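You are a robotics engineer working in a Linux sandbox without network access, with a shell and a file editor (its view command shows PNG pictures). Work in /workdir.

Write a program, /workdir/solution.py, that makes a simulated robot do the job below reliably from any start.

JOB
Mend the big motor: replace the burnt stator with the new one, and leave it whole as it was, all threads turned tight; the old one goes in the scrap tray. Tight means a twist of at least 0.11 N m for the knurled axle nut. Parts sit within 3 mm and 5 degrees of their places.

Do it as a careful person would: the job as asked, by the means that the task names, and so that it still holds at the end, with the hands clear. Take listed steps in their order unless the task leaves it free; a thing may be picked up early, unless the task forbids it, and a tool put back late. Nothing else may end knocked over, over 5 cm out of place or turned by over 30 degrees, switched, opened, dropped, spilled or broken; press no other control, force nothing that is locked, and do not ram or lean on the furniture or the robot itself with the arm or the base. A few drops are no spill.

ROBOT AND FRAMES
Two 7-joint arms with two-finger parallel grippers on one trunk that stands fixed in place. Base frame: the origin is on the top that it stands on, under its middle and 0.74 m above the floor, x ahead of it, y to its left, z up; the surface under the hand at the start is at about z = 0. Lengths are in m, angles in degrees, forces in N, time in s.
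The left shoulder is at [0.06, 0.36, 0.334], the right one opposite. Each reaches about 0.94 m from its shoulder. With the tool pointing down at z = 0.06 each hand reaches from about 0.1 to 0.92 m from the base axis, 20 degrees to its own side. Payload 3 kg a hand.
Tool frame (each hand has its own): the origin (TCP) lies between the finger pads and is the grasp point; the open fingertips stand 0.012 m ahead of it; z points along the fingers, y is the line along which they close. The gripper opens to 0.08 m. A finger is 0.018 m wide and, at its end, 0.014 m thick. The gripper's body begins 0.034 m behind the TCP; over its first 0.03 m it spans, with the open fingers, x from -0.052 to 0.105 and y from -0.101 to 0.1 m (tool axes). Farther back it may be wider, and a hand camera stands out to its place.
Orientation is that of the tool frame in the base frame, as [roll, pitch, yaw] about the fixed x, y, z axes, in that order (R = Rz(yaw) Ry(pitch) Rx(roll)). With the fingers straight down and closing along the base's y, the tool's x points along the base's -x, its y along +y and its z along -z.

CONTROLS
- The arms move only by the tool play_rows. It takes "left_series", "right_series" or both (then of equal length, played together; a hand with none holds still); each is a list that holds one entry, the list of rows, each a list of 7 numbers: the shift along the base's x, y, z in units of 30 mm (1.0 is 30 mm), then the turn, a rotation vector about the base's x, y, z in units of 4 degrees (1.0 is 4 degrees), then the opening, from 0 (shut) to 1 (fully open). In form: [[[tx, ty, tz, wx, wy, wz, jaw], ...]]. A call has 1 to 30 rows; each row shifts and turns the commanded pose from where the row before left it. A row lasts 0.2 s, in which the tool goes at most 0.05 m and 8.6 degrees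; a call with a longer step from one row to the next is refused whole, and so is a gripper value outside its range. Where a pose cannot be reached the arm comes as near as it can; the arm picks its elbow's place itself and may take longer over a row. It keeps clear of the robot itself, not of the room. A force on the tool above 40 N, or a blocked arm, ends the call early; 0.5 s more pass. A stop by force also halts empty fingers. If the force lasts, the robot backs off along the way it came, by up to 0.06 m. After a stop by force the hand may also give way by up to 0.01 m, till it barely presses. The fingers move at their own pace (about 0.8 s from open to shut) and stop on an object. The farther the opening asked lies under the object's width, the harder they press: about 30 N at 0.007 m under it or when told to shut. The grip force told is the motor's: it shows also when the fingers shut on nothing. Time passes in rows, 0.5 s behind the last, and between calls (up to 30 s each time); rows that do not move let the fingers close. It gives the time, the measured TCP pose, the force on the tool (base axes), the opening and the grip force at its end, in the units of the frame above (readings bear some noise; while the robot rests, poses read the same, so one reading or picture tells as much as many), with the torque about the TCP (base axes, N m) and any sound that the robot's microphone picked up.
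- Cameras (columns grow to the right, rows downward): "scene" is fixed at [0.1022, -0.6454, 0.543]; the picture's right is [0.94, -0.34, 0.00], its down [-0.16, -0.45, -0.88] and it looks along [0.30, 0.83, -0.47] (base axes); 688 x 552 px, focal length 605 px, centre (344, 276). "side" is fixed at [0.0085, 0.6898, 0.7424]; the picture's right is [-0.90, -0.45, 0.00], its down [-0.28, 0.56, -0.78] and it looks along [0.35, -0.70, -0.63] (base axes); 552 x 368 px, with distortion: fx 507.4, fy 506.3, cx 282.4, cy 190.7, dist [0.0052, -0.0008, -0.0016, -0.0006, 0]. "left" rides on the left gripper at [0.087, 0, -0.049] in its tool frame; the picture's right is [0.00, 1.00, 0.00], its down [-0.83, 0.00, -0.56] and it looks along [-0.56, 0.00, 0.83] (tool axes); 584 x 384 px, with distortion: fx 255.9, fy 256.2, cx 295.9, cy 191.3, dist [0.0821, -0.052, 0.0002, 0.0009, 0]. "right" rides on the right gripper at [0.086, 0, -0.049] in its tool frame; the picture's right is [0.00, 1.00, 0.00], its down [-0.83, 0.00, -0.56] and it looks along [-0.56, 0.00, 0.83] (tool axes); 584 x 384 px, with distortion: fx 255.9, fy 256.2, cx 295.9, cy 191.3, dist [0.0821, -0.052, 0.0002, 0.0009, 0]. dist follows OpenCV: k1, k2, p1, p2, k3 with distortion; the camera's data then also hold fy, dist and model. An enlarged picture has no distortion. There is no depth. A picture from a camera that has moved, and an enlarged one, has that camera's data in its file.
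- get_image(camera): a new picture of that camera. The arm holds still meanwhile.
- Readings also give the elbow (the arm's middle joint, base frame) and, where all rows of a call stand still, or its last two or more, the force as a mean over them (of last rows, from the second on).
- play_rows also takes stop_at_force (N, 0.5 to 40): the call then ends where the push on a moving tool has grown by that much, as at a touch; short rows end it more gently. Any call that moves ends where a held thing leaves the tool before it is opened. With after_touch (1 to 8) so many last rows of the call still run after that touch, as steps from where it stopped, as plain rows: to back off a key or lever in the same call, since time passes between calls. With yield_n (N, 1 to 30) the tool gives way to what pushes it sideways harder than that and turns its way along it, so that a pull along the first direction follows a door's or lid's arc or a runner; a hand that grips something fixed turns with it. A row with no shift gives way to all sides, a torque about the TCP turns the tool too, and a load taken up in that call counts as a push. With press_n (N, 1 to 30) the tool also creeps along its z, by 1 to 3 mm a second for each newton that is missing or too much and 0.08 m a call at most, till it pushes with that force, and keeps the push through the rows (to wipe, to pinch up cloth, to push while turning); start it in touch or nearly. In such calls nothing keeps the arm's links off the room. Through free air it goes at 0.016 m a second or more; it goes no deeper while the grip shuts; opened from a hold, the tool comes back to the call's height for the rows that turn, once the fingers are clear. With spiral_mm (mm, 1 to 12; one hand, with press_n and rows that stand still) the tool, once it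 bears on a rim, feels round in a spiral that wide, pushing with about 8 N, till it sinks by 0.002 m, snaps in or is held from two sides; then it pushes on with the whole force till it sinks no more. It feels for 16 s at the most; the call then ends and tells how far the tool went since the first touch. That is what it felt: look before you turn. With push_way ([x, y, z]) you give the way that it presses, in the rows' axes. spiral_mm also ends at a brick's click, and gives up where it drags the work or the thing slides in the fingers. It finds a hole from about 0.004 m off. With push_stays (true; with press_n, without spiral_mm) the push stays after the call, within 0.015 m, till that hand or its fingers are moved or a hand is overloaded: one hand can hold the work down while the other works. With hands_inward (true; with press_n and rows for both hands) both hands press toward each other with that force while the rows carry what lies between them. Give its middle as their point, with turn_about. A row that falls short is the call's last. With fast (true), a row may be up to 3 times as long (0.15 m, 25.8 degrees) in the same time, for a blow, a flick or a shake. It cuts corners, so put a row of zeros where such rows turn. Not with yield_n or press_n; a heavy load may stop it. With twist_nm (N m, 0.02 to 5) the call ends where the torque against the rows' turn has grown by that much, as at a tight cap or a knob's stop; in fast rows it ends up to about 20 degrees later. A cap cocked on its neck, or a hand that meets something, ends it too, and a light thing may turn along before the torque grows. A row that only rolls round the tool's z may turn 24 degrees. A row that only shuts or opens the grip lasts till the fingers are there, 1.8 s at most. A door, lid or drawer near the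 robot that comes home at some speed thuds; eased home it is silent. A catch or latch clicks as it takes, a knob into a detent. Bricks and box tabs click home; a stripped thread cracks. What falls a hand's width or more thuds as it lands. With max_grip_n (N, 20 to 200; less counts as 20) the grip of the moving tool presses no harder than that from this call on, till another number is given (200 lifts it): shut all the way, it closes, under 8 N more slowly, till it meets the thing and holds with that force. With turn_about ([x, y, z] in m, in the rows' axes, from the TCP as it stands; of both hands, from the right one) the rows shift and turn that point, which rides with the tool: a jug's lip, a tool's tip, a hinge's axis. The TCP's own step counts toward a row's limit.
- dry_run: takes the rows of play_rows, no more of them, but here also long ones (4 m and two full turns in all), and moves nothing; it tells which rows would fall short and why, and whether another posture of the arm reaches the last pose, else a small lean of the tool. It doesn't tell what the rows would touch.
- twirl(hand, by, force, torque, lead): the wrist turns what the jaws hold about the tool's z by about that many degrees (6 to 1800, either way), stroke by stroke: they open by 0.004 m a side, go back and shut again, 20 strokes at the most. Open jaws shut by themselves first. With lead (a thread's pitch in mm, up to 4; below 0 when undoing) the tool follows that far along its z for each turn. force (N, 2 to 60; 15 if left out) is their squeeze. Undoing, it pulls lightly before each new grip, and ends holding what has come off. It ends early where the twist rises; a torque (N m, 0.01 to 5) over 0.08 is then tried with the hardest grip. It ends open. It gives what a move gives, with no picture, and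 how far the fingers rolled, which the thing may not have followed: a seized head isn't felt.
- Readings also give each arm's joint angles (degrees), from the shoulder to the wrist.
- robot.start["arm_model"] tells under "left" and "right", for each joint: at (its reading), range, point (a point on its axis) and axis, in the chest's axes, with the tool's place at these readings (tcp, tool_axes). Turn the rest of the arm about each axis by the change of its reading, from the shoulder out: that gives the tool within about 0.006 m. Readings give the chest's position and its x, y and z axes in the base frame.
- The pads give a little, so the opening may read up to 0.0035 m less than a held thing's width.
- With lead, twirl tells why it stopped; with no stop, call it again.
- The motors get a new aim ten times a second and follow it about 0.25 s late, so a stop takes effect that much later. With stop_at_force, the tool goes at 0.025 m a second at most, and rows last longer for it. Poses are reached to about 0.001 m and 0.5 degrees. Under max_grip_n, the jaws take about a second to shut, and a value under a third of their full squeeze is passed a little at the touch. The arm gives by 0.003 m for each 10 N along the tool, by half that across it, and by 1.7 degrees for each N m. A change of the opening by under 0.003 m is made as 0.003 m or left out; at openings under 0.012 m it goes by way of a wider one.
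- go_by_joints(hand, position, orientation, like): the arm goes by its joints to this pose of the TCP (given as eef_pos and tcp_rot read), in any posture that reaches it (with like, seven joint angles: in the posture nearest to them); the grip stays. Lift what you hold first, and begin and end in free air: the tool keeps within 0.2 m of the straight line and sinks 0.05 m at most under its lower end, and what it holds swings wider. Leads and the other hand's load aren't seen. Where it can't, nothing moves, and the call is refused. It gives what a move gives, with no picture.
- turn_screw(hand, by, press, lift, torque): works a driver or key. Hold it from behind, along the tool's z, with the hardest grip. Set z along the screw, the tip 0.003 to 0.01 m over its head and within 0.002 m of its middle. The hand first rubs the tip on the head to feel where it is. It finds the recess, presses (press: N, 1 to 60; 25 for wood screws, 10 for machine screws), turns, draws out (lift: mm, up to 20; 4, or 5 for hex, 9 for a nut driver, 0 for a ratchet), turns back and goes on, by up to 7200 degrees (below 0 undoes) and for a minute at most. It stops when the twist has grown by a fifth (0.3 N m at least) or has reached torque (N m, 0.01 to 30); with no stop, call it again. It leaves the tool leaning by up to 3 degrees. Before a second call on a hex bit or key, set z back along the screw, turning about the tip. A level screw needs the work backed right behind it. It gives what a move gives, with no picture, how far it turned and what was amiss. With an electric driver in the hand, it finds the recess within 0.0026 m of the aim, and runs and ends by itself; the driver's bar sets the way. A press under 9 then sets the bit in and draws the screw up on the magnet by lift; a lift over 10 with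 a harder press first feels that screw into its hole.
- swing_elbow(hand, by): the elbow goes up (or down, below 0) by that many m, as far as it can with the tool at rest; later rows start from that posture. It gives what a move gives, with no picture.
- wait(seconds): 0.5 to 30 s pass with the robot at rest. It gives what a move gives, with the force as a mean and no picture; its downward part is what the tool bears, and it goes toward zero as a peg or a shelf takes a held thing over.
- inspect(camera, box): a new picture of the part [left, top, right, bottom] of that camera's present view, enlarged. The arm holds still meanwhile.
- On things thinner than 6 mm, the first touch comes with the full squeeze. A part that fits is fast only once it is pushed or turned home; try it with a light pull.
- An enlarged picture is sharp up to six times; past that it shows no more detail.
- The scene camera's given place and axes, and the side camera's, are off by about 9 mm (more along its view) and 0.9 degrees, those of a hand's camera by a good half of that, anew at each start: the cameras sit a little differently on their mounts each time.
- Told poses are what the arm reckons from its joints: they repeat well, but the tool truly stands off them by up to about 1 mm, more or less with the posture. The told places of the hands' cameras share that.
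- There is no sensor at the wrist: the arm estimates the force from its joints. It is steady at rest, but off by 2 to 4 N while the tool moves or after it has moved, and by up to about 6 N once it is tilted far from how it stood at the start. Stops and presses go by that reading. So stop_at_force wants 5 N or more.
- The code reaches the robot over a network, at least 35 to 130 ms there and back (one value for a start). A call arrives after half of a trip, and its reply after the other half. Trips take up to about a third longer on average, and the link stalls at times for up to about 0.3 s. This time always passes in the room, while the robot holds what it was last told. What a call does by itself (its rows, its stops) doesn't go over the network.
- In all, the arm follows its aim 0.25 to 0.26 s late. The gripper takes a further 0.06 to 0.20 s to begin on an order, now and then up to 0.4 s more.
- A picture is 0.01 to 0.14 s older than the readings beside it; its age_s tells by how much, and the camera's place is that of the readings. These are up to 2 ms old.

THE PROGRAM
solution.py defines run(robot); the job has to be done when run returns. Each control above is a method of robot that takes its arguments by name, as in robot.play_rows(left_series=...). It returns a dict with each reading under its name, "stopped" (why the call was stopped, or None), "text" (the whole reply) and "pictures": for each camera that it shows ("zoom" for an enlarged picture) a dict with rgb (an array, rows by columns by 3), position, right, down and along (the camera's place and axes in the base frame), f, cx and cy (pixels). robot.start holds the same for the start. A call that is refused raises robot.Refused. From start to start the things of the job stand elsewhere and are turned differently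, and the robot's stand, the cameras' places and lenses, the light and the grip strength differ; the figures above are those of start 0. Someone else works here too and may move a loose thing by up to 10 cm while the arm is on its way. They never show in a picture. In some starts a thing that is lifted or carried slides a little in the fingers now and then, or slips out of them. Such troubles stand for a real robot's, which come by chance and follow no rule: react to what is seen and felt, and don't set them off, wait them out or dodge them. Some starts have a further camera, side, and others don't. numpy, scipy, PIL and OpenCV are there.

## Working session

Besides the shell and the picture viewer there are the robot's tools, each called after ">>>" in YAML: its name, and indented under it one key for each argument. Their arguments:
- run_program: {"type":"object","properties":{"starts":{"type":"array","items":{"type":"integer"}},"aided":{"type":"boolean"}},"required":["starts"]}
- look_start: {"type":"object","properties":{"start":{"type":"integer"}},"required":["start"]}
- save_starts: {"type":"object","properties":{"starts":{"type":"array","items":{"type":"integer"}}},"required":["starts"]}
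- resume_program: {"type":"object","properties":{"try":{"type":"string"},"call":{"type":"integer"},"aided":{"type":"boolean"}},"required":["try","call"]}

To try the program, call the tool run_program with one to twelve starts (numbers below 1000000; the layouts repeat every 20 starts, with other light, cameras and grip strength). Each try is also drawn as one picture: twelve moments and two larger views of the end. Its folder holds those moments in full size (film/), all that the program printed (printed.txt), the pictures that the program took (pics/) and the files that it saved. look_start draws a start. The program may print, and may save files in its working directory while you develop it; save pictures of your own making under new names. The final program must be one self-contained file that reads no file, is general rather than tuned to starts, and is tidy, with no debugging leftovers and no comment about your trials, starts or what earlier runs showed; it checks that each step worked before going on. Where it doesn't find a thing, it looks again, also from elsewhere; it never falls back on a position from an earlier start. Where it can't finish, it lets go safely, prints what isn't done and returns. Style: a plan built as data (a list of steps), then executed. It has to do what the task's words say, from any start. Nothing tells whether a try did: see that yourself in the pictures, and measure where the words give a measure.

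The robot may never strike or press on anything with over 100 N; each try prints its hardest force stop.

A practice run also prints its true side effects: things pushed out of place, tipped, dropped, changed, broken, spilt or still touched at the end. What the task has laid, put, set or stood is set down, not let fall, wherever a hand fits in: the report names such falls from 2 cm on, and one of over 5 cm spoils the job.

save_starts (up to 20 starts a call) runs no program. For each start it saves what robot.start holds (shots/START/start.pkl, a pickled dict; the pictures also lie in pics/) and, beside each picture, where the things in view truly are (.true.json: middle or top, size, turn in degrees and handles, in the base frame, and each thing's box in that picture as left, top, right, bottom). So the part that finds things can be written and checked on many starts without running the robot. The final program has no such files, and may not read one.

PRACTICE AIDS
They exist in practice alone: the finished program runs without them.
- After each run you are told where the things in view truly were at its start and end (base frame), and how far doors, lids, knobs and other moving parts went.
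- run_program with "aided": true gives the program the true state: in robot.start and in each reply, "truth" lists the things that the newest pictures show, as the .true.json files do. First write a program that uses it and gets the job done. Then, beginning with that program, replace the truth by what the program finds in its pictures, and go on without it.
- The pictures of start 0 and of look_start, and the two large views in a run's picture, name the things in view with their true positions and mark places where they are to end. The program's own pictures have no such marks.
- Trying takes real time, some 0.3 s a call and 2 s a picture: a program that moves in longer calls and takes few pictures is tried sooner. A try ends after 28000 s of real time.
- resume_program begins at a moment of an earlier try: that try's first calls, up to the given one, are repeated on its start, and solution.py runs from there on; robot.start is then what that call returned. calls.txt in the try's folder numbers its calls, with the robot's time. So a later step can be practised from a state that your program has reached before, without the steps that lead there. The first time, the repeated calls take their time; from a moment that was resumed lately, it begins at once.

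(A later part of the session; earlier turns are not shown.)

```bash
cd /workdir/dev; cat src/55_moves.py
```

```text
class Hand:
    """Moves the hand about the bench, and takes and lets go of parts."""

    def __init__(self, arm, bench):
        self.arm, self.bench = arm, bench
        self.held = None        # Part
        self.grip = None        # Grip
        self.shunned = []       # poses in which a grasp has failed
        self.bumps = {}         # Part -> where it met something unseen as it was set down

    def load(self):
        """The held part's outline in the tool frame."""
        return self.grip.offset + part_points(self.held) @ self.grip.axes.T

    def shape(self, wider=0.0):
        """The hand with what it holds, in the tool frame."""
        points = hand_points(max(self.arm.gap + wider, 0.01))
        return np.vstack([points, self.load()]) if self.held else points

    def swings_clear(self, way):
        """Whether the held part keeps off what is too tall to pass over; the arm minds only its own links."""
        if not self.held:
            return True
        load, blocks = self.load(), [tall for tall in self.bench.fixtures() if tall.top >= HIGH]
        poses = np.vstack([np.linspace(start, end, 20) for start, end in zip(way, way[1:])])
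        spaces = [room(pose, load, blocks) for pose in poses]
        return min(spaces) > min(0.01, spaces[0], spaces[-1]) - 0.002

    def way_over(self, *corners):
        """Up, across by the corners and down, no higher than the obstacles call for."""
        shape, blocks = self.shape(), [low for low in self.bench.blocks() if low.top < HIGH]
        z = max(corner[2] for corner in corners)
        for start, end in zip(corners, corners[1:]):
            span = end - start
            count = int(max(np.linalg.norm(span[:2]) / 0.015, np.abs(span[3:]).max() / 8)) + 2
            for pose in np.linspace(start, end, count):
                while z < HIGH and room(at_height(pose, z), shape, blocks) < (0.012 if count > 2 else 0.002):
                    z += 0.01
        return [at_height(corner, z) for corner in corners] + [corners[-1]]

    def way_to(self, goal, then=()):
        """The simplest way to a pose that the arm can follow, if there is one."""
        start = self.arm.pose
        detours = [[], [at_height(goal, max(goal[2], OPEN_SPACE[2]))],
                   [np.array([*goal[:3], *start[3:]])], [np.array([*start[:3], *goal[3:]])],
                   [np.array([*OPEN_SPACE, *start[3:]]), np.array([*OPEN_SPACE, *goal[3:]])]]
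        inward = np.array([*(0.12 * heading(bearing_of(SHOULDER - start[:3]))), 0, 0, 0])
        for draw_back, detour in product((False, True), detours):
            way = self.way_over(start, start + inward)[:-1] if draw_back else [start]
            way += self.way_over(way[-1], *detour, goal)
            if self.swings_clear(way) and self.arm.reaches([*way, *then]):
                return way
            if np.linalg.norm(start[:2] - SHOULDER[:2]) < 0.55 and detour is detours[-1]:
                break
        return None

    def travel(self, goal):
        way = self.way_to(goal)
        if not way:
            raise Setback("the arm has no way there")
        for pose in way:
            self.arm.move(pose)

    def cheapest(self, options, shape, blocks, least):
        """The cheapest of the (cost, pose, ...) options that has room for a shape and can be reached."""
        refused = list(self.shunned)
        queue = [(cost + strain(pose), number, None) for number, (cost, pose, *_) in enumerate(options)]
        heapq.heapify(queue)
        while queue and len(refused) < len(self.shunned) + 40:
            cost, number, heeded = heapq.heappop(queue)
            pose = options[number][1]
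            if heeded is None:
                space = room(pose, shape, blocks)
                if space >= least:
                    heapq.heappush(queue, (cost + 15 * max(0, 0.015 - space), number, 0))
            elif heeded < len(refused):
                unlike = np.linalg.norm((refused[heeded:] - pose) / [0.06, 0.06, 0.06, 40, 30], axis=1)
                heapq.heappush(queue, (cost + 0.2 * np.maximum(0, 1 - unlike).sum(), number, len(refused)))
            elif self.way_to(at_height(pose, pose[2] + 0.045), then=[pose]):
                return options[number][1:]
            else:
                refused.append(pose)
        return None

    def best(self, options, shape, blocks, least=0.002):
        """The cheapest option, with the arm unwound first if it reaches none as it stands."""
        choice = self.cheapest(options, shape, blocks, least)
        if not choice and self.arm.wound_up:
            self.arm.unwind()
            choice = self.cheapest(options, shape, blocks, least)
        return choice

    def aim_camera(self, point, distance):
        """Look down on a point as straight as the arm allows; tell whether it got there."""
        point, options = np.array([*point, 0])[:3], []
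        for lean, yaw, more in product((18, 34, 0, -18), yaws_at(point, 30), (0, 0.04, 0.08)):
            stand = point - tool_axes(yaw, lean) @ (CAMERA + (distance + more) * SIGHT)
            options.append((abs(lean - 18) / 150 + abs(yaw - 90) / 500 + 3 * more, np.array([*stand, yaw, lean])))
        choice = self.best(options, self.shape(), self.bench.blocks(), 0.012)
        if choice:
            self.travel(choice[0])
        return bool(choice)

    def grasp_options(self, part, place):
        """Ways to take a part, each with a cost for what it leaves to be put right."""
        yaws, lying = yaws_at(place.centre), 20 < place.tip < 160
        askew = dict.fromkeys(yaws, 0)
        if part is PROPELLER or lying:
            square, period = (place.yaw + 90 * (not lying), 180) if part is PROPELLER else (place.yaw, 90)
            askew = {yaw + more: 0.2 * bool(more)
                     for yaw in snapped(yaws, square, period) for more in range(-30, 31, 15)}
        underside = max(0, place.centre[2] - part.half_height(place.tip))
        hold = part.radius + 0.003 if 45 < place.tip < 135 else part.hold
        most = min(max(0.007, part.height / 4), 2 * part.half_height(place.tip) - 0.004)
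        liked = 90 if place.mounted else self.arm.pose[3]
        for lean, shift in [(part.lean, 0)] if place.mounted else product(LEANS, np.linspace(-most, most, 5)):
            z = underside + max(hold, fingertip_depth(lean) + 0.0015)
            for yaw, cost in askew.items():
                pose = np.array([*(place.centre[:2] + shift * heading(yaw)), z, yaw, lean])
                grip = Grip.on(place, pose)
                cost += 30 * abs(shift - most * lying * place.axes[:2, 2] @ heading(yaw)) + abs(yaw - liked) / 3000
                cost += grip.tip(grip.lean) / 30 if place.tip > 20 else 0.6 * (lean != part.lean or shift != 0)
                yield cost, pose, grip

    def grasp_for(self, part, place, without=()):
        """The hand's pose and the grip for taking a part; off centre, to sweep it out of a corner, if need be."""
        options = list(self.grasp_options(part, place))
        if part.two_sided and part is not NUT and place.tip > 45:
            options += self.grasp_options(part, place.flipped)
        blocks = self.bench.blocks((part, *without), motor=not place.mounted)
        choice = self.best(options, hand_points(part.opening), blocks)
        if choice or place.mounted:
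            return choice
        asides = [(20 * closer, side * ((FULL_GAP - part.opening) / 2 + closer))
                  for closer in (0, 0.0055) for side in (-1, 1)]
        options = [(cost + risk, pose + [*(aside * heading(pose[3] + 90)), 0, 0, 0], grip)
                   for cost, pose, grip in options for risk, aside in asides]
        return self.best(options, hand_points(FULL_GAP, sweep=True), blocks, least=0.0005)

    def lower_round(self, part, place, pose):
        """Bring the open fingers down round a part."""
        self.arm.set_gap(part.opening + 2 * abs((place.centre - pose[:3])[:2] @ heading(pose[3] + 90)))
        top = max(place.centre[2] + part.half_height(place.tip), AXLE_TOP * place.mounted)
        self.arm.move(at_height(pose, top + 0.022), step=0.02)
        self.arm.feel(pose[2], force=8)
        if self.arm.point[2] > pose[2] + 0.002:
            self.shunned.append(pose)
            raise Setback("the hand did not get down round it")

    def shut_on(self, part, place):
        self.arm.set_gap(0)
        least, most = 2 * part.radius - 0.005, 2 * part.radius + 0.002
        if place.tip:
            least, most = min(least, part.height - 0.005), part.opening - 0.008
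        if not least < self.arm.gap < most:
            self.shunned.append(self.arm.pose)
            if not place.mounted:
                del self.bench.places[part]
            raise Setback(f"the fingers shut to {self.arm.gap:.4f} m")

    def lift(self, part, place, grip):
        """Lift a gripped part off the axle, or off the table and out from under the motor."""
        self.held, self.grip, self.arm.held_gap = part, grip, self.arm.gap
        del self.bench.places[part]
        pose, outward = self.arm.pose, (self.arm.point + self.arm.axes @ grip.offset)[:2] - self.bench.axle
        under = FLANGE_RADIUS + part.opening / 2 - np.linalg.norm(outward)
        if under > 0 and not place.mounted:
            self.arm.move(pose + [0, 0, 0.003, 0, 0])
            self.arm.move(pose + [*(under * heading(bearing_of(outward))), 0.003, 0, 0], step=0.005)
        rise = AXLE_TOP + 0.012 - place.centre[2] + part.half_height(place.tip) if place.mounted else 0
        if self.arm.feel(self.arm.point[2] + max(rise, 0.015), force=30):
            self.arm.held_gap, self.bench.places[part] = None, place
            raise Setback("it does not come free")

    def run_thread(self, way, **options):
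        """Twirl the nut down (way 1) or up (way -1) its thread; tell why that ended, if it found an end."""
        pose, travel = self.arm.pose, 0
        while travel < 1.5 * (THREAD_START - NUT.seat):
            reply = self.arm.twirl(1800 * way, **options)
            if reply["stopped"]:
                return reply["stopped"]
            travel += max(360, abs(reply["fingers rolled"])) / 360 * THREAD_PITCH / 1000
            z = np.clip(pose[2] - way * travel, NUT.seat + NUT.hold, THREAD_START + NUT.hold)
            self.arm.move(np.array([*pose[:2], z, self.arm.pose[3], 0]), step=0.01)
        return None

    def slide_down(self, home, slack):
        """Lower the hand to home, feeling for the hole wherever the part catches; tell whether it got there."""
        for _ in range(4):
            touched = self.arm.feel(home - 0.002)
            if not touched or self.arm.point[2] < home + slack:
                return True
            self.arm.press(6 if self.held is NUT else 8, spiral_mm=4)
        return False

    def standing_pose(self, spot, yaw):
        """The hand's pose in which the held part, as upright as may be, touches down at a spot."""
        grip = self.grip
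        pose = grip.hand_pose(spot + [0, 0, self.held.half_height(grip.tip(grip.lean))], yaw)
        return at_height(pose, max(pose[2], spot[2] + fingertip_depth(grip.lean)))

    def set_down(self, spot, yaw):
        """Lower the held part until it stands, and let go; the first time that it stands too high, keep it."""
        pose, tip = self.standing_pose(spot, yaw), self.grip.tip(self.grip.lean)
        self.arm.move(at_height(pose, self.arm.pose[2]), step=0.02)
        last_touch = np.inf
        while self.arm.feel(pose[2] - 0.001, force=5) and pose[2] + 0.003 < self.arm.point[2] < last_touch - 0.002:
            last_touch = self.arm.point[2]
        if self.arm.point[2] > pose[2] + 0.004 and self.held not in self.bumps:
            self.bumps[self.held] = spot[:2]
            raise Setback("something lies where it was to stand")
        yaw, tip = (yaw + self.grip.spin, 0) if tip < 45 else (bearing_of(self.arm.axes @ self.grip.axes[:, 2]), tip)
        self.let_go(self.held, Place(spot + [0, 0, self.held.half_height(tip)], yaw, tip))

    def let_go(self, part, place):
        self.held, self.bench.places[part] = None, place
        self.arm.set_gap(self.arm.gap + RELEASE)
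        top = max(place.centre[2] + part.half_height(place.tip), AXLE_TOP * place.mounted)
        self.arm.move(at_height(self.arm.pose, max(top + 0.03, self.arm.point[2] + 0.045)), step=0.02)

    def back_off(self):
        """After a setback: loosen the fingers unless they still carry a part, rise, and get out of any dead end."""
        if not self.arm.held_gap:
            self.held = None
            self.arm.set_gap(self.arm.gap + RELEASE)
        self.arm.feel(max(self.arm.point[2], AXLE_TOP + 0.05), force=15)
        self.arm.take_aim()
        if not self.way_to(np.array([*OPEN_SPACE, 90, 0])):
            self.arm.unwind()
```

```bash
cd /workdir/dev; cat src/60_job.py
```

```text
class Job:
    """The steps of the plan."""

    def __init__(self, robot):
        self.arm = Arm(robot)
        self.bench = Bench()
        self.eyes = Eyes(self.arm, self.bench)
        self.hand = Hand(self.arm, self.bench)
        self.fitted = set()     # the parts that are back on the motor for good
        self.found = {part: [] for part in LOOKS}   # where searches have ended
        self.shifted = set()    # the parts that were moved out of another's way

    # ---- finding and taking

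    def sightings(self, part, near):
        """Places where a part seems to be: near a point, round the motor, then all over."""
        round_motor = [self.bench.axle + 0.07 * heading(angle) for angle in (270, 150, 30)]
        all_over = sorted(np.array([*product((0.1, 0.28, 0.46), (-0.35, -0.15, 0.05, 0.25, 0.45))]),
                          key=lambda point: np.linalg.norm(point - near[:2]))
        for point in [near[:2], *round_motor, *all_over]:
            if np.linalg.norm(point - self.bench.axle) < WORK_RADIUS and self.hand.aim_camera(point, FAR):
                for rough in self.eyes.find(part, point):
                    self.hand.aim_camera(rough.centre, NEAR + part.height)
                    yield from filter(None, [self.eyes.measure(part, rough)])

    def search(self, part, near):
        """Look for a part that is not where it was, with less trust in what an earlier search came up with."""
        print(f"  looking for the {part.name}")
        self.bench.places.pop(part, None)
        best, most = None, 0
        for seen in self.sightings(part, near):
            trust = seen.score - 0.08 * sum(np.linalg.norm(seen.centre - centre) < 0.008 for centre in self.found[part])
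            if trust > most:
                best, most = seen, trust
            if trust > SURE:
                break
        if not best:
            raise Unfinished(f"the {part.name} is nowhere to be seen")
        self.found[part].append(best.centre)
        return best

    def look_for(self, name, marks, near):
        """Find a large thing by its marks from afar, and look at it again from nearer by."""
        for point in [near, *TABLE_VIEWS]:
            aimed = self.hand.aim_camera(point, FAR)
            rough = aimed and self.eyes.locate(marks, np.array(point), 0.14, self.hand.shape())
            if rough:
                self.hand.aim_camera(rough.centre, MIDWAY)
                return self.eyes.locate(marks, rough.centre, 0.03, self.hand.shape()) or rough
        raise Unfinished(f"the {name} is nowhere to be seen")

    def look_at(self, part):
        """See from here where a part is, and search if it is not in its place."""
        place = self.bench.places[part]
        self.bench.places[part] = self.eyes.measure(part, place) or self.search(part, place.centre)
        return self.bench.places[part]

    def hover_over(self, part):
        """Poise the hand over a part; give the pose and the grip for taking it."""
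        place = self.bench.places[part]
        choice = self.hand.grasp_for(part, place)
        if not choice:
            raise OutOfReach(f"the hand cannot get at the {part.name}")
        self.hand.travel(at_height(choice[0], max(choice[0][2] + 0.045, AXLE_TOP + 0.03 if place.mounted else 0.07)))
        return choice

    def reach_round(self, part):
        """Look until the part is seen under the poised hand, and bring the fingers down round it."""
        for _ in range(TRIES):
            expected = self.bench.places[part]
            pose, grip = self.hover_over(part)
            poised, seen = self.arm.pose, self.look_at(part)
            shift, swing = seen.centre - expected.centre, wrap(seen.yaw - expected.yaw, 180)
            turned = (part is PROPELLER or 20 < seen.tip < 160) and abs(swing) > 5
            if np.linalg.norm(shift) < 0.004 and abs(seen.tip - expected.tip) < 10 and not turned:
                if np.any(self.arm.pose != poised):
                    self.hand.travel(poised)
                pose = pose + [*shift, 0, 0]
                self.hand.lower_round(part, seen, pose)
                return seen, grip if seen.tip else Grip.on(seen, pose)
        raise Unfinished(f"the {part.name} does not stay where it is seen")

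    def fetch(self, part):
        """Take a part from wherever it is and lift it free."""
        place, grip = self.reach_round(part)
        if part is NUT and place.mounted:
            self.hand.run_thread(-1)
        self.hand.shut_on(part, place)
        self.hand.lift(part, place, grip)

    def check_grip(self):
        """See how the held part sits in the fingers now; tell whether it could go on the axle so."""
        part, grip = self.hand.held, self.hand.grip
        if grip.tip(part.lean) > 8:
            return False
        seen = self.eyes.in_hand(part, grip)
        if seen is None:
            self.arm.stand(3)
            return False
        self.hand.grip = seen
        aside, _, z = tool_axes(0, seen.lean) @ seen.offset
        deeper = z + part.hold - part.height / 2
        return seen.tip(part.lean) < 4 and abs(aside) < 0.0035 and -0.005 < deeper < 0.002

    # ---- putting down

    def parking_options(self):
        """Free spots near the motor and in easy reach, away from fixtures, tray, new stator and what has fallen."""
        part, bench, grip = self.hand.held, self.bench, self.hand.grip
        keep_free = [bench.tray.centre[:2], *self.hand.bumps.values()]
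        keep_free += [place.centre[:2] for other, place in bench.places.items()
                      if not place.mounted and (other is NEW_STATOR or not self.is_parked(other, place))]
        berth = 0.13 if part.height > 0.02 else 0.075
        blocks, outline, here = bench.blocks(), part_points(part)[::3] * [1, 1, 0], self.arm.pose
        for distance in np.arange(0.10, WORK_RADIUS - 0.03, 0.015):
            for angle in np.arange(0, 360, 0.9 / distance):
                spot = np.array([*(bench.axle + distance * heading(angle)), 0])
                space, bare = clearance(spot[None], blocks), bench.table.bare_round(spot[None])
                if space < part.radius + 0.028 or bare < 0.03:
                    continue
                cost = (distance + np.linalg.norm(spot[:2] - here[:2])) / 2
                cost += 1.5 * max(0, 0.1 - clearance(spot[None], bench.fixtures()))
                cost += 1.5 * max(0, np.linalg.norm((spot - SHOULDER)[:2]) - 0.6)
                if grip.tip(grip.lean) > 45:
                    # A part that is left on its side has to be taken again, at another lean.
                    cost += 3 * max(0, 0.11 - min(space, bare)) + 3 * strain(np.array([*spot, 90, 0]))
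                for yaw in yaws_at(spot, 20):
                    points = spot + outline @ turn("z", yaw + grip.spin).T
                    if part is PROPELLER and min(clearance(points, blocks), bench.table.bare_round(points)) < 0.02:
                        continue
                    gaps = [np.linalg.norm(points[:, :2] - other, axis=1).min() for other in keep_free]
                    crowding = 2 * sum(max(0, berth - gap) for gap in gaps)
                    yield cost + crowding + abs(yaw - here[3]) / 1500, self.hand.standing_pose(spot, yaw), spot

    def stand_at(self, spot, yaw):
        self.hand.travel(self.hand.standing_pose(spot + [0, 0, 0.03], yaw))
        self.check_grip()
        self.hand.set_down(spot, yaw)

    def park(self):
        """Stand the held part on a free spot of the table."""
        part = self.hand.held
        choice = self.hand.best(list(self.parking_options()), self.hand.shape(RELEASE), self.bench.blocks(), 0.008)
        if not choice:
            raise Unfinished(f"there is no free spot for the {part.name}")
        pose, spot = choice
        self.stand_at(spot, pose[3])

    def lay_in_tray(self):
        """Stand the held part on the floor of the tray."""
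        for _ in range(TRIES):
            tray, options = self.bench.tray, []
            for yaw, shift in product(snapped(yaws_at(tray.centre), tray.yaw, 10), (0, 0.008)):
                spot = np.array([*(tray.centre[:2] - shift * heading(yaw)), TRAY_FLOOR])
                options.append((shift + abs(yaw - self.arm.pose[3]) / 3000, self.hand.standing_pose(spot, yaw), spot))
            choice = self.hand.best(options, self.hand.shape(RELEASE), self.bench.blocks(), -0.001)
            if not choice or self.hand.grip.tip(self.hand.grip.lean) > 20:
                return self.park()
            pose, spot = choice
            self.hand.travel(at_height(pose, pose[2] + 0.05))
            if self.eyes.sees_tray(self.hand.shape()):
                return self.stand_at(spot, pose[3])
            self.find_tray()
        raise Unfinished("the tray does not stay where it is seen")

    def mount(self):
        """Slide the held part down the axle to its seat; stand it down first if it is held badly."""
        part, bench, hand = self.hand.held, self.bench, self.hand
        if not self.check_grip():
            return self.park()
        seat = bench.on_axle(part, THREAD_START if part is NUT else None)
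        over = bench.on_axle(part, AXLE_TOP + 0.006).centre
        yaws = snapped(yaws_at(over), seat.yaw - hand.grip.spin, part.period)
        options = [(abs(yaw - 90) / 3000, hand.grip.hand_pose(seat.centre, yaw)) for yaw in yaws]
        choice = hand.best(options, self.hand.shape(RELEASE), bench.blocks(motor=False))
        if not choice:
            raise Unfinished(f"the hand cannot get at the motor with the {part.name}")
        yaw = choice[0][3]
        hand.travel(hand.grip.hand_pose(over + [0, 0, 0.008], yaw))
        if not self.check_grip():
            return self.park()
        yaw = snapped(yaw, seat.yaw - hand.grip.spin, part.period)[0]
        self.arm.move(hand.grip.hand_pose(over, yaw), step=0.02)
        if not hand.slide_down(hand.grip.hand_pose(seat.centre, yaw)[2], 0.004):
            hand.back_off()
            return self.park()
        seated = bench.on_axle(part)
        if part is NUT:
            hand.held, bench.places[part] = None, seat
            if not hand.run_thread(1, torque=0.15):
                print("  the nut spins without taking the thread, as it does when upside down")
                seated = seated.flipped
        hand.let_go(part, seated)

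    def tighten(self):
        """Turn the nut on in a fresh grip until the wrist measures more than the twist asked for."""
        for torque in TIGHT * np.array([1.6, 1.4, 1.2]):
            self.reach_round(NUT)
            outcome = self.arm.twirl(720, torque=float(torque))["stopped"] or ""
            self.arm.move(at_height(self.arm.pose, AXLE_TOP + 0.045), step=0.02)
            if "torque asked for" in outcome:
                print(f"  the nut bears a twist of {torque:.2f} N m")
                return
        raise Setback("the nut is not tight")

    def push_home(self):
        """Press on the propeller's dome until it snaps in, and try it with a light pull."""
        for force in (30, 33, 36):
            pose, _ = self.hover_over(PROPELLER)
            dome = PROPELLER.seat + PROPELLER.height + fingertip_depth(0)
            self.arm.set_gap(0)
            self.arm.feel(dome + 0.001)
            self.arm.feel(dome - 0.022, force, pace=0.0015)
            self.arm.move(at_height(pose, dome + 0.015), step=0.01)
            self.arm.set_gap(PROPELLER.opening)
            self.hand.shut_on(PROPELLER, self.reach_round(PROPELLER)[0])
            gripped, start = self.arm.point[2], self.arm.pose
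            self.arm.play(np.linspace(start, start + [0, 0, 0.003, 0, 0], 5)[1:])
            rise = self.arm.stand(2)["right_eef_pos"][2] - gripped
            self.arm.move(start, step=0.002)
            self.hand.let_go(PROPELLER, self.bench.on_axle(PROPELLER))
            if rise < 0.0015:
                return
        raise Unfinished("the propeller does not snap in")

    def bring(self, part, deliver, arrived):
        """Fetch a part and deliver it, again after each setback, until it is seen to be there.

        Gives False if other parts had to be moved first.
        """
        for _ in range(2 * TRIES):
            try:
                if not self.hand.held:
                    if part not in self.bench.places:
                        self.bench.places[part] = self.search(part, self.arm.point)
                    if arrived(part, self.bench.places[part]):
                        return True
                    self.fetch(part)
                deliver()
                self.look_at(part)
            except Setback as setback:
                print(f"  {part.name}: {setback}")
                self.hand.back_off()
            except OutOfReach:
                self.make_room(part)
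                return False
        raise Unfinished(f"the {part.name} could not be brought to its place")

    def move_aside(self, part):
        was = self.bench.places[part].centre
        self.shifted.add(part)
        self.bring(part, self.park, lambda _, now: np.linalg.norm(now.centre - was) > 0.02)

    def make_room(self, part):
        """Move what keeps the hand from a part: a loose neighbour, or else the top one on the axle."""
        places, place = self.bench.places, self.bench.places[part]
        mounted = [other for other in places if places[other].mounted]
        for other in [other for other in places if other not in {part, *mounted, *self.shifted}]:
            if self.hand.grasp_for(part, place, without=[other]):
                return self.move_aside(other)
        if not mounted or place.mounted or np.linalg.norm(place.centre[:2] - self.bench.axle) > 0.09:
            raise Unfinished(f"the hand cannot get at the {part.name}")
        self.take_off(max(mounted, key=lambda other: other.seat + other.height))
        self.move_aside(part)

    # ---- checks

    def is_parked(self, part, place):
        on_table = place.centre[2] - part.height / 2 < PLATE_TOP / 2
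        return on_table and not place.tip

    def is_in_tray(self, part, place):
        return self.bench.level_at(place.centre) == TRAY_FLOOR and place.centre[2] < TRAY_RIM

    # ---- the plan's steps

    def clear_left_arm(self):
        """Swing the left arm round until it points away from the work."""
        for angle, reach in ((45, 0.5), (90, 0.6), (135, 0.6)):
            point = [*(LEFT_SHOULDER + reach * heading(angle)), 0.45]
            reply = self.arm.call("go_by_joints", hand="left", position=[float(v) for v in point],
                                  orientation=[180, 0, 180 + angle], like=[-angle, 10, 0, 100, 0, 70, 0])
            if np.linalg.norm(np.subtract(point, reply["left_eef_pos"])) > 0.05:
                raise Unfinished("the left arm did not get out of the way")

    def survey(self):
        for point in TABLE_VIEWS:
            self.hand.aim_camera(point, FAR)
            self.eyes.overviews.append(self.eyes.wide(self.hand.shape()))
        motor = self.eyes.survey()
        self.eyes.set_motor(motor[:2], 0, 0)

    def calibrate(self):
        motor, views = self.look_for("motor", PLATE_MARKS, self.bench.axle), []
        self.eyes.set_motor(motor.centre[:2], motor.yaw, motor.yaw)
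        for z, yaw, lean in MOTOR_VIEWS:
            options = [(abs(swing) / 100 + 5 * rise, np.array([*self.bench.axle, z + rise, yaw + swing, lean]))
                       for swing in range(-45, 46, 15) for rise in (0, 0.02, 0.05)]
            choice = self.hand.best(options, self.hand.shape(), self.bench.blocks(), 0.008)
            if choice:
                self.hand.travel(choice[0])
                views.append(self.eyes.close(np.array([*self.bench.axle, 0.06]), 0.19))
        if len(views) < 3 or not self.eyes.calibrate(views):
            raise Setback("the motor could not be measured")

    def find_tray(self):
        self.bench.tray = self.look_for("tray", TRAY_MARKS, self.bench.tray.centre)

    def find_spare(self, part):
        table = self.bench.table
        marks = [(LOOKS[part].face[0], ring(0.018, part.height, 12)), ("table", ring(0.035, 0, 12))]
        _, likeliest = table.best_place(marks, [0], table.distance_from(self.bench.axle) < WORK_RADIUS)
        self.bench.places[part] = self.search(part, likeliest.centre)

    def take_off(self, part):
        self.fitted.discard(part)
        while not self.bring(part, self.park, self.is_parked):
            print(f"  room was made for the {part.name}")

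    def scrap(self, part):
        if not self.bring(part, self.lay_in_tray, self.is_in_tray):
            raise Setback("room had to be made for it first")

    def check_scrap(self, part):
        for _ in range(TRIES):
            self.find_tray()
            if self.is_in_tray(part, self.look_at(part)):
                return
            self.scrap(part)
        raise Unfinished(f"the {part.name} does not stay in the tray")

    def put_on(self, part):
        """Seat a part, and first any that belong under it and had to come off again."""
        for _ in range(TRIES):
            missing = [other for other in NEW_MOTOR[:NEW_MOTOR.index(part) + 1] if other not in self.fitted]
            if not missing:
                return
            if self.bring(missing[0], self.mount, Part.is_seated):
                secure = {NUT: self.tighten, PROPELLER: self.push_home}.get(missing[0])
                if secure:
                    secure()
                self.fitted.add(missing[0])
        raise Unfinished(f"the {part.name} could not be seated")

    def withdraw(self):
        self.arm.move(at_height(self.arm.pose, max(self.arm.pose[2], OPEN_SPACE[2])))

    # ---- carrying out the plan

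    def attempt(self, step, *arguments):
        """Carry out a step, again if it meets a setback."""
        for _ in range(3):
            try:
                return getattr(self, step)(*arguments)
            except Setback as setback:
                print(f"  {setback}")
                self.hand.back_off()
        raise Unfinished("it failed three times")

    def let_down(self):
        """Lower the held part onto whatever is under it, and let go."""
        self.arm.feel(fingertip_depth(self.arm.pose[4]), force=5)
        self.arm.held_gap = None
        self.hand.back_off()

    def give_up(self):
        """Stand down what the hand holds, and take the hand clear."""
        for step in ("park", "let_down", "withdraw"):
            try:
                if self.hand.held or step == "withdraw":
                    self.attempt(step)
            except Exception as trouble:
                print(f"could not {step.replace('_', ' ')}: {trouble}")


def run(robot):
    job = Job(robot)
    for number, (title, *step) in enumerate(PLAN):
        print(f"step {number + 1}: {title}")
        try:
            job.attempt(*step)
        except Exception as trouble:
            print(f"stopped: {trouble!r}")
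            job.give_up()
            print("not done: " + "; ".join(title for title, *_ in PLAN[number:]))
            return
    print("done: the motor is whole again with the new stator, and the burnt one is in the tray")
```

```bash
cd /workdir/dev; cat src/30_bench.py; sed -n '/def set_gap/,$p' src/20_arm.py; cat src/90_probe.py; cat build.sh; ls src
```

```text
def box_points(xs, ys, zs, step=0.009):
    """Points on the faces of a box."""
    lines = [np.linspace(*ends, int(abs(ends[1] - ends[0]) / step) + 2) for ends in (xs, ys, zs)]
    grid = np.stack(np.meshgrid(*lines, indexing="ij"), axis=-1)
    shell = np.ones(grid.shape[:3], bool)
    shell[1:-1, 1:-1, 1:-1] = False
    return grid[shell]


def hand_points(gap, sweep=False):
    """The hand's outline in the tool frame: body, clamp, camera, wrist and fingers, and maybe all that they sweep."""
    boxes = [box_points((-0.03, 0.03), (-0.104, 0.104), (-0.075, -0.036)),
             box_points((-0.03, 0.03), (-0.104, 0.104), (-0.112, -0.075), 0.014),
             box_points((-0.052, -0.03), (-0.018, 0.018), (-0.08, -0.042)),
             box_points((0.03, 0.105), (-0.015, 0.015), (-0.06, -0.034)),
             *(ring(0.072, z, 36) for z in np.linspace(-0.175, -0.115, 6)),
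             *(ring(0.072, z, 16) for z in np.linspace(-0.30, -0.20, 4))]
    for side in (-1, 1):
        inner = side * gap / 2
        for thickness, zs in ((0.015, (-0.006, 0.012)), (0.020, (-0.014, -0.010)), (0.026, (-0.036, -0.020))):
            boxes.append(box_points((-0.009, 0.009), (0 if sweep else inner, inner + side * thickness), zs, 0.007))
    return np.vstack(boxes)


def ring(radius, z, count=24):
    angles = np.arange(count) * 360 / count
    return np.column_stack([radius * heading(angles).T, np.full(count, z)])


def part_points(part):
    """A part's outline about its middle."""
    points = [ring(part.radius, -part.height / 2), ring(part.radius, part.height / 2)]
    if part is PROPELLER:
        points.append(box_points((-0.016, 0.016), (-BLADE_REACH, BLADE_REACH), (-0.018, 0)))
    return np.vstack(points)


Block = namedtuple("Block", "x y yaw half_x half_y radius top slope")


def block(centre, top, half=(0, 0), yaw=0, radius=0, slope=0):
    """An upright obstacle: a rounded box, whose front may slope back."""
    return Block(centre[0], centre[1], yaw, *half, radius, top, slope)


def clearance(points, blocks):
    """The least distance between the points and the obstacles."""
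    x, y, yaw, half_x, half_y, radius, top, slope = np.array(blocks).T[:, :, None]
    cos, sin = heading(yaw)
    east, north, z = points[:, 0] - x, points[:, 1] - y, points[:, 2]
    along, across = east * cos + north * sin, north * cos - east * sin
    beside = np.hypot(np.maximum(abs(along) - half_x, 0), np.maximum(abs(across) - half_y, 0)) - radius
    off_slope = np.where(slope > 0, (z - slope * (along + half_x)) / np.hypot(1, slope), -1)
    return np.maximum(beside, np.maximum(z - top, off_slope)).min()


ROBOT_BLOCKS = [block((0, 0), 0.05, radius=0.05), block((-0.03, 0), 0.105, (0.097, 0.019), radius=0.005),
                block((-0.06, 0), 0.6, (0.07, 0.02)),
                *(block((0.06, y), 0.45, radius=0.08) for y in (-0.36, 0.36)),
                *(block((-0.01, y), 0.03, (0.08, 0.10)) for y in (-0.36, 0.36))]


class Bench:
    """What has been seen on the table, and the room that it leaves to the hand."""

    def __init__(self):
        self.axle = None        # x, y
        self.plate_yaw = 0.0
        self.tray = None        # Place
        self.leaflet = None     # Place of the middle of its foot, yaw toward its back
        self.table = None       # TableMap
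        self.places = {}        # Part -> Place; a held or lost part has none
        self.home_yaw = {}      # Part -> its turn in the whole motor

    def on_axle(self, part, underside=None, yaw=None):
        z = (part.seat if underside is None else underside) + part.height / 2
        yaw = self.home_yaw.get(part, 0.0) if yaw is None else yaw
        return Place(np.array([*self.axle, z]), yaw, mounted=True)

    def level_at(self, point):
        """The height of what a thing would rest on at a point: the plate, the tray's floor or the table."""
        if np.all(abs((point[:2] - self.axle) @ turn("z", self.plate_yaw)[:2, :2]) < PLATE_HALF):
            return PLATE_TOP
        return TRAY_FLOOR if np.all(abs((point - self.tray.centre) @ self.tray.axes)[:2] < TRAY_HALF) else 0

    def could_hold(self, part, centre):
        """Whether a part could be at a point: near the motor, and not where something else is."""
        others = [(place.centre, 0.6 * other.radius) for other, place in self.places.items()
                  if other is not part and not place.mounted]
        screws = [(np.array([*self.axle, 0]) + turn("z", self.plate_yaw) @ (PLATE_SCREW * [x, y, 1]), 0.005)
                  for x, y in product((-1, 1), repeat=2) if part is NUT]
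        taken = any(np.linalg.norm((centre - point)[:2]) < reach and centre[2] < point[2] + part.height
                    for point, reach in others + screws)
        near = np.linalg.norm(centre[:2] - self.axle) < WORK_RADIUS
        return near and not taken and clearance(centre[None], self.fixtures()) >= 0

    def fixtures(self):
        """The obstacles that are no part of the job: the robot, the leaflet and the wall."""
        blocks = list(ROBOT_BLOCKS)
        if self.leaflet:
            middle = self.leaflet.centre[:2] + LEAFLET_HALF[0] * heading(self.leaflet.yaw)
            blocks.append(block(middle, LEAFLET_TOP, LEAFLET_HALF, self.leaflet.yaw, slope=LEAFLET_SLOPE))
        if self.table:
            blocks.append(block((self.table.far_edge + 0.1, 0), 1.0, (0.1, 1.0)))
        return blocks

    def blocks(self, without=(), motor=True):
        blocks = self.fixtures()
        if self.tray:
            for quarter in range(4):
                yaw = self.tray.yaw + 90 * quarter
                wall = self.tray.centre[:2] + (TRAY_HALF[quarter % 2] - 0.002) * heading(yaw)
                blocks.append(block(wall, TRAY_RIM, (0, TRAY_HALF[1 - quarter % 2]), yaw, 0.003))
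        if self.axle is not None and motor:
            blocks += [block(self.axle, PLATE_TOP - 0.001, PLATE_HALF, self.plate_yaw),
                       block(self.axle, 0.049, radius=FLANGE_RADIUS), block(self.axle, AXLE_TOP, radius=0.008)]
        for part, place in self.places.items():
            if part in without or (place.mounted and not motor):
                continue
            top = place.centre[2] + part.half_height(place.tip)
            reach = np.hypot(part.radius, part.height / 2 * heading(place.tip)[1])
            blocks.append(block(place.centre, top, radius=reach))
            if part is PROPELLER:
                blocks.append(block(place.centre, place.centre[2] + 0.014, (0.016, BLADE_REACH), place.yaw))
        return blocks


def room(pose, shape, blocks):
    """Clearance of a shape given in the tool frame, with the hand at pose."""
    return clearance(pose[:3] + shape @ tool_axes(*pose[3:]).T, blocks)


def strain(pose):
    """How awkward a pose is: wrist too near, too far, too straight, rolled far, or back by the trunk."""
    pointing = tool_axes(*pose[3:])[:, 2]
    wrist = pose[:3] - 0.21 * pointing
    reach, way = np.linalg.norm((wrist - SHOULDER)[:2]), bearing_of(wrist - SHOULDER)
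    excesses = [0.46 - reach, reach - 0.68, pointing[:2] @ heading(way) - 0.35, abs(way - pose[3] + 45) - 110,
                0.15 - wrist[0], 0.25 - np.linalg.norm(wrist[:2] - LEFT_SHOULDER)]
    return np.maximum(0, excesses) @ [0.7, 2, 0.5, 0.002, 2, 2]


def yaws_at(point, step=5):
    """The yaws that the wrist's roll allows over a point."""
    middle = bearing_of(point[:2] - SHOULDER[:2]) + 45
    return np.arange(np.ceil((middle - 145) / step) * step, middle + 145, step)
    def set_gap(self, gap):
        self.held_gap = None
        jaw = float(min(1.0, gap / FULL_GAP))
        if jaw != self.jaw or not jaw:
            self.jaw = jaw
            self.stand(3)

    def reaches(self, poses):
        """Whether the arm can go through these poses, one after another."""
        way, last = [], self.pose
        for pose in poses:
            count = int(max(np.linalg.norm(pose[:3] - last[:3]) / 0.15, abs(pose[3] - last[3]) / 45)) + 1
            way += list(np.linspace(last, pose, count + 1)[1:])
            last = pose
        reply = self.call("dry_run", right_series=[self.rows_to(way)])
        return "right hand would fall short" not in reply


import inspect as _inspect, pickle as _pickle, time as _time, traceback as _tb
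np.set_printoptions(precision=4, suppress=True, linewidth=200)
_plain_run = run; SAID = globals().get("SAID", 9)


class _Proxy:
    def __init__(s, robot):
        s._r = robot; s.start = robot.start; s.Refused = robot.Refused; s.log = []; s.trace = []; s.n = 0; s.last = {}
    def __getattr__(s, name):
        def call(**k):
            r = getattr(s._r, name)(**k); s.n += 1
            fr = [f for f in _inspect.stack(0)[1:9]]
            path = [f.function for f in fr]
            loc = {}
            for f in fr[::-1]:
                for key in ("part", "place", "grip"):
                    v = f.frame.f_locals.get(key)
                    if v is not None: loc[key] = v.name if key == "part" else dict(v.__dict__) if hasattr(v, "__dict__") else v
            if r.get("pictures"):
                pic = dict(list(r["pictures"].values())[0])
                pic["rgb"] = cv2.imencode(".png", np.ascontiguousarray(pic["rgb"]))[1]
                s.log.append(dict(n=s.n, path=path, loc=loc, pic=pic, truth=r.get("truth"),
                                  state=s.last))
            if "right_eef_pos" in r: s.last = {a: b for a, b in r.items() if a.startswith("right_")}
            heard = [l for l in r["text"].split("\n") if l.startswith("heard")]
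            if "right_eef_pos" in r:
                s.trace.append(f"{s.n:4d} t={r['clock']:6.1f} {name:9s} {'<'.join(path[1:5]):44s} p={r['right_eef_pos']} r={r['right_tcp_rot']} F={r['right_ft_force']} Mz={r['right_moment'][2]} gap={r['right_finger_gap']} g={r['right_grip_force']} q={[int(q) for q in r['right_joint angles']]} {(r['stopped'] or '')[:110]} {heard or ''}")
            else:
                s.trace.append(f"{s.n:4d} {name} {r.get('right hand would fall short', '')[:200]}")
            if heard and "thud" in heard[0]: print("  HEARD", heard, "call", s.n)
            return r
        return call


_TRUE = {"propeller": "large black propeller", "knurled nut": "knurled axle nut", "bell": "motor bell", "bearing": "ball bearing"}
def _true(eyes, part):
    for t in eyes.arm.robot.log[-1]["truth"] or []:
        if t["name"] == _TRUE.get(part.name, part.name): return np.array([*t["centre"][:2], np.mean(t["foot_top_z"])]), t
    return None, None
_measure, _in_hand = Eyes.measure, Eyes.in_hand
def _m(self, part, place):
    p = _measure(self, part, place); c, t = _true(self, part)
    print("  .place", self.arm.robot.n, part.name, p and (p.centre, round(p.yaw), round(p.tip), p.mounted), t and (t["centre"], t["yaw"], t["tilt"]))
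    if t and p and (np.linalg.norm(p.centre - c) > 0.0035 or abs(wrap(p.tip - t["tilt"], 180)) > 8 and abs(p.tip + t["tilt"] - 180) > 8): print("  WRONG", self.arm.robot.n, part.name, 1000 * (p.centre - c), round(p.tip), t["tilt"])
    if t and not p and np.linalg.norm(place.centre - c) < 0.012: print("  MISSED", self.arm.robot.n, part.name, t["tilt"])
    return p
def _h(self, part, grip):
    g = _in_hand(self, part, grip); c, t = _true(self, part)
    print("  .in_hand", part.name, g and (1000 * (g.offset - grip.offset), round(g.tip(part.lean), 1)))
    if t:
        off = (c - self.arm.point) @ self.arm.axes; print("  .truehand", part.name, 1000 * (off - grip.offset), t["tilt"])
        if g and np.linalg.norm(off - g.offset) > 0.003: print("  HANDWRONG", self.arm.robot.n, part.name, 1000 * (g.offset - off))
        if not g and np.linalg.norm(off - grip.offset) < 0.01: print("  HANDMISSED", self.arm.robot.n, part.name)
    return g
Eyes.measure, Eyes.in_hand = _m, _h
_survey, _fit_motor, _best_match = Eyes.survey, Eyes.fit_motor, Eyes.best_match
_fits = []
def _s(self):
    if _fits:
        v, share = max(_fits, key=lambda f: f[1]); print("  .calibrate", 6, share, v, *(f"{f[1]:.2f}" for f in _fits)); _fits.clear()
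    m = _survey(self); print("  .survey", 1, self.bench.leaflet, self.bench.tray, m, self.bench.table.far_edge); return m
def _f(self, *a): r = _fit_motor(self, *a); _fits.append(r); return r
def _b(self, part, *a): p = _best_match(self, part, *a); print("  .measure", part.name, p and round(float(p.score), 2)); return p
Eyes.survey, Eyes.fit_motor, Eyes.best_match = _s, _f, _b


_give_up = Job.give_up
def _g(self):
    import sys
    if not isinstance(sys.exc_info()[1], (Setback, Unfinished)): print(_tb.format_exc())
    _give_up(self)
Job.give_up = _g


def run(robot):
    proxy = _Proxy(robot); t0 = _time.time(); c0 = _time.process_time()
    try:
        import builtins, io, contextlib
        buf = io.StringIO()
        with contextlib.redirect_stdout(buf):
            try: _plain_run(proxy)
            except Exception: print(_tb.format_exc())
        open("log.txt", "w").write(buf.getvalue())
        step = ""; said = set()
        for line in buf.getvalue().split("\n"):
            if line.startswith("step "): step = line.split(":")[0][5:]
            elif line.strip() and not line.startswith(("  .", "not done", "  looking", "  the nut bears", "done", "  spiral", "  HEARD", "  WRONG", "  MISSED")) and line[:60] not in said and len(said) < SAID:
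                said.add(line[:60]); print(step, line.strip()[:110])
        if "Traceback" in buf.getvalue(): print(buf.getvalue()[-500:])
    except Exception:
        print(_tb.format_exc())
    finally:
        _pickle.dump(proxy.log, open("shots.pkl", "wb"))
        open("trace.txt", "w").write("\n".join(proxy.trace))
        print(f"calls {proxy.n}, pictures {len(proxy.log)}, real {_time.time() - t0:.0f} s, cpu {_time.process_time() - c0:.0f} s")
#!/bin/bash
# build.sh truth|dev|final [extra files]
cd /workdir/dev/src; m=$1; shift
case $m in
 truth) cat 10_data.py 20_arm.py 30_bench.py 50_eyes_truth.py 55_moves.py 60_job.py "$@" 90_probe.py;;
 dev) cat 10_data.py 20_arm.py 30_bench.py 40_vision.py 50_eyes.py 55_moves.py 60_job.py "$@" 90_probe.py;;
 final) cat 10_data.py 20_arm.py 30_bench.py 40_vision.py 50_eyes.py 55_moves.py 60_job.py;;
esac > /workdir/solution.py
cd /workdir; python3 -c "import solution"
10_data.py
20_arm.py
30_bench.py
40_vision.py
50_eyes.py
50_eyes_truth.py
55_moves.py
60_job.py
90_probe.py
x_cock.py
x_corner.py
x_drop.py
x_drop2.py
x_left.py
x_nut.py
x_post.py
x_prop.py
```

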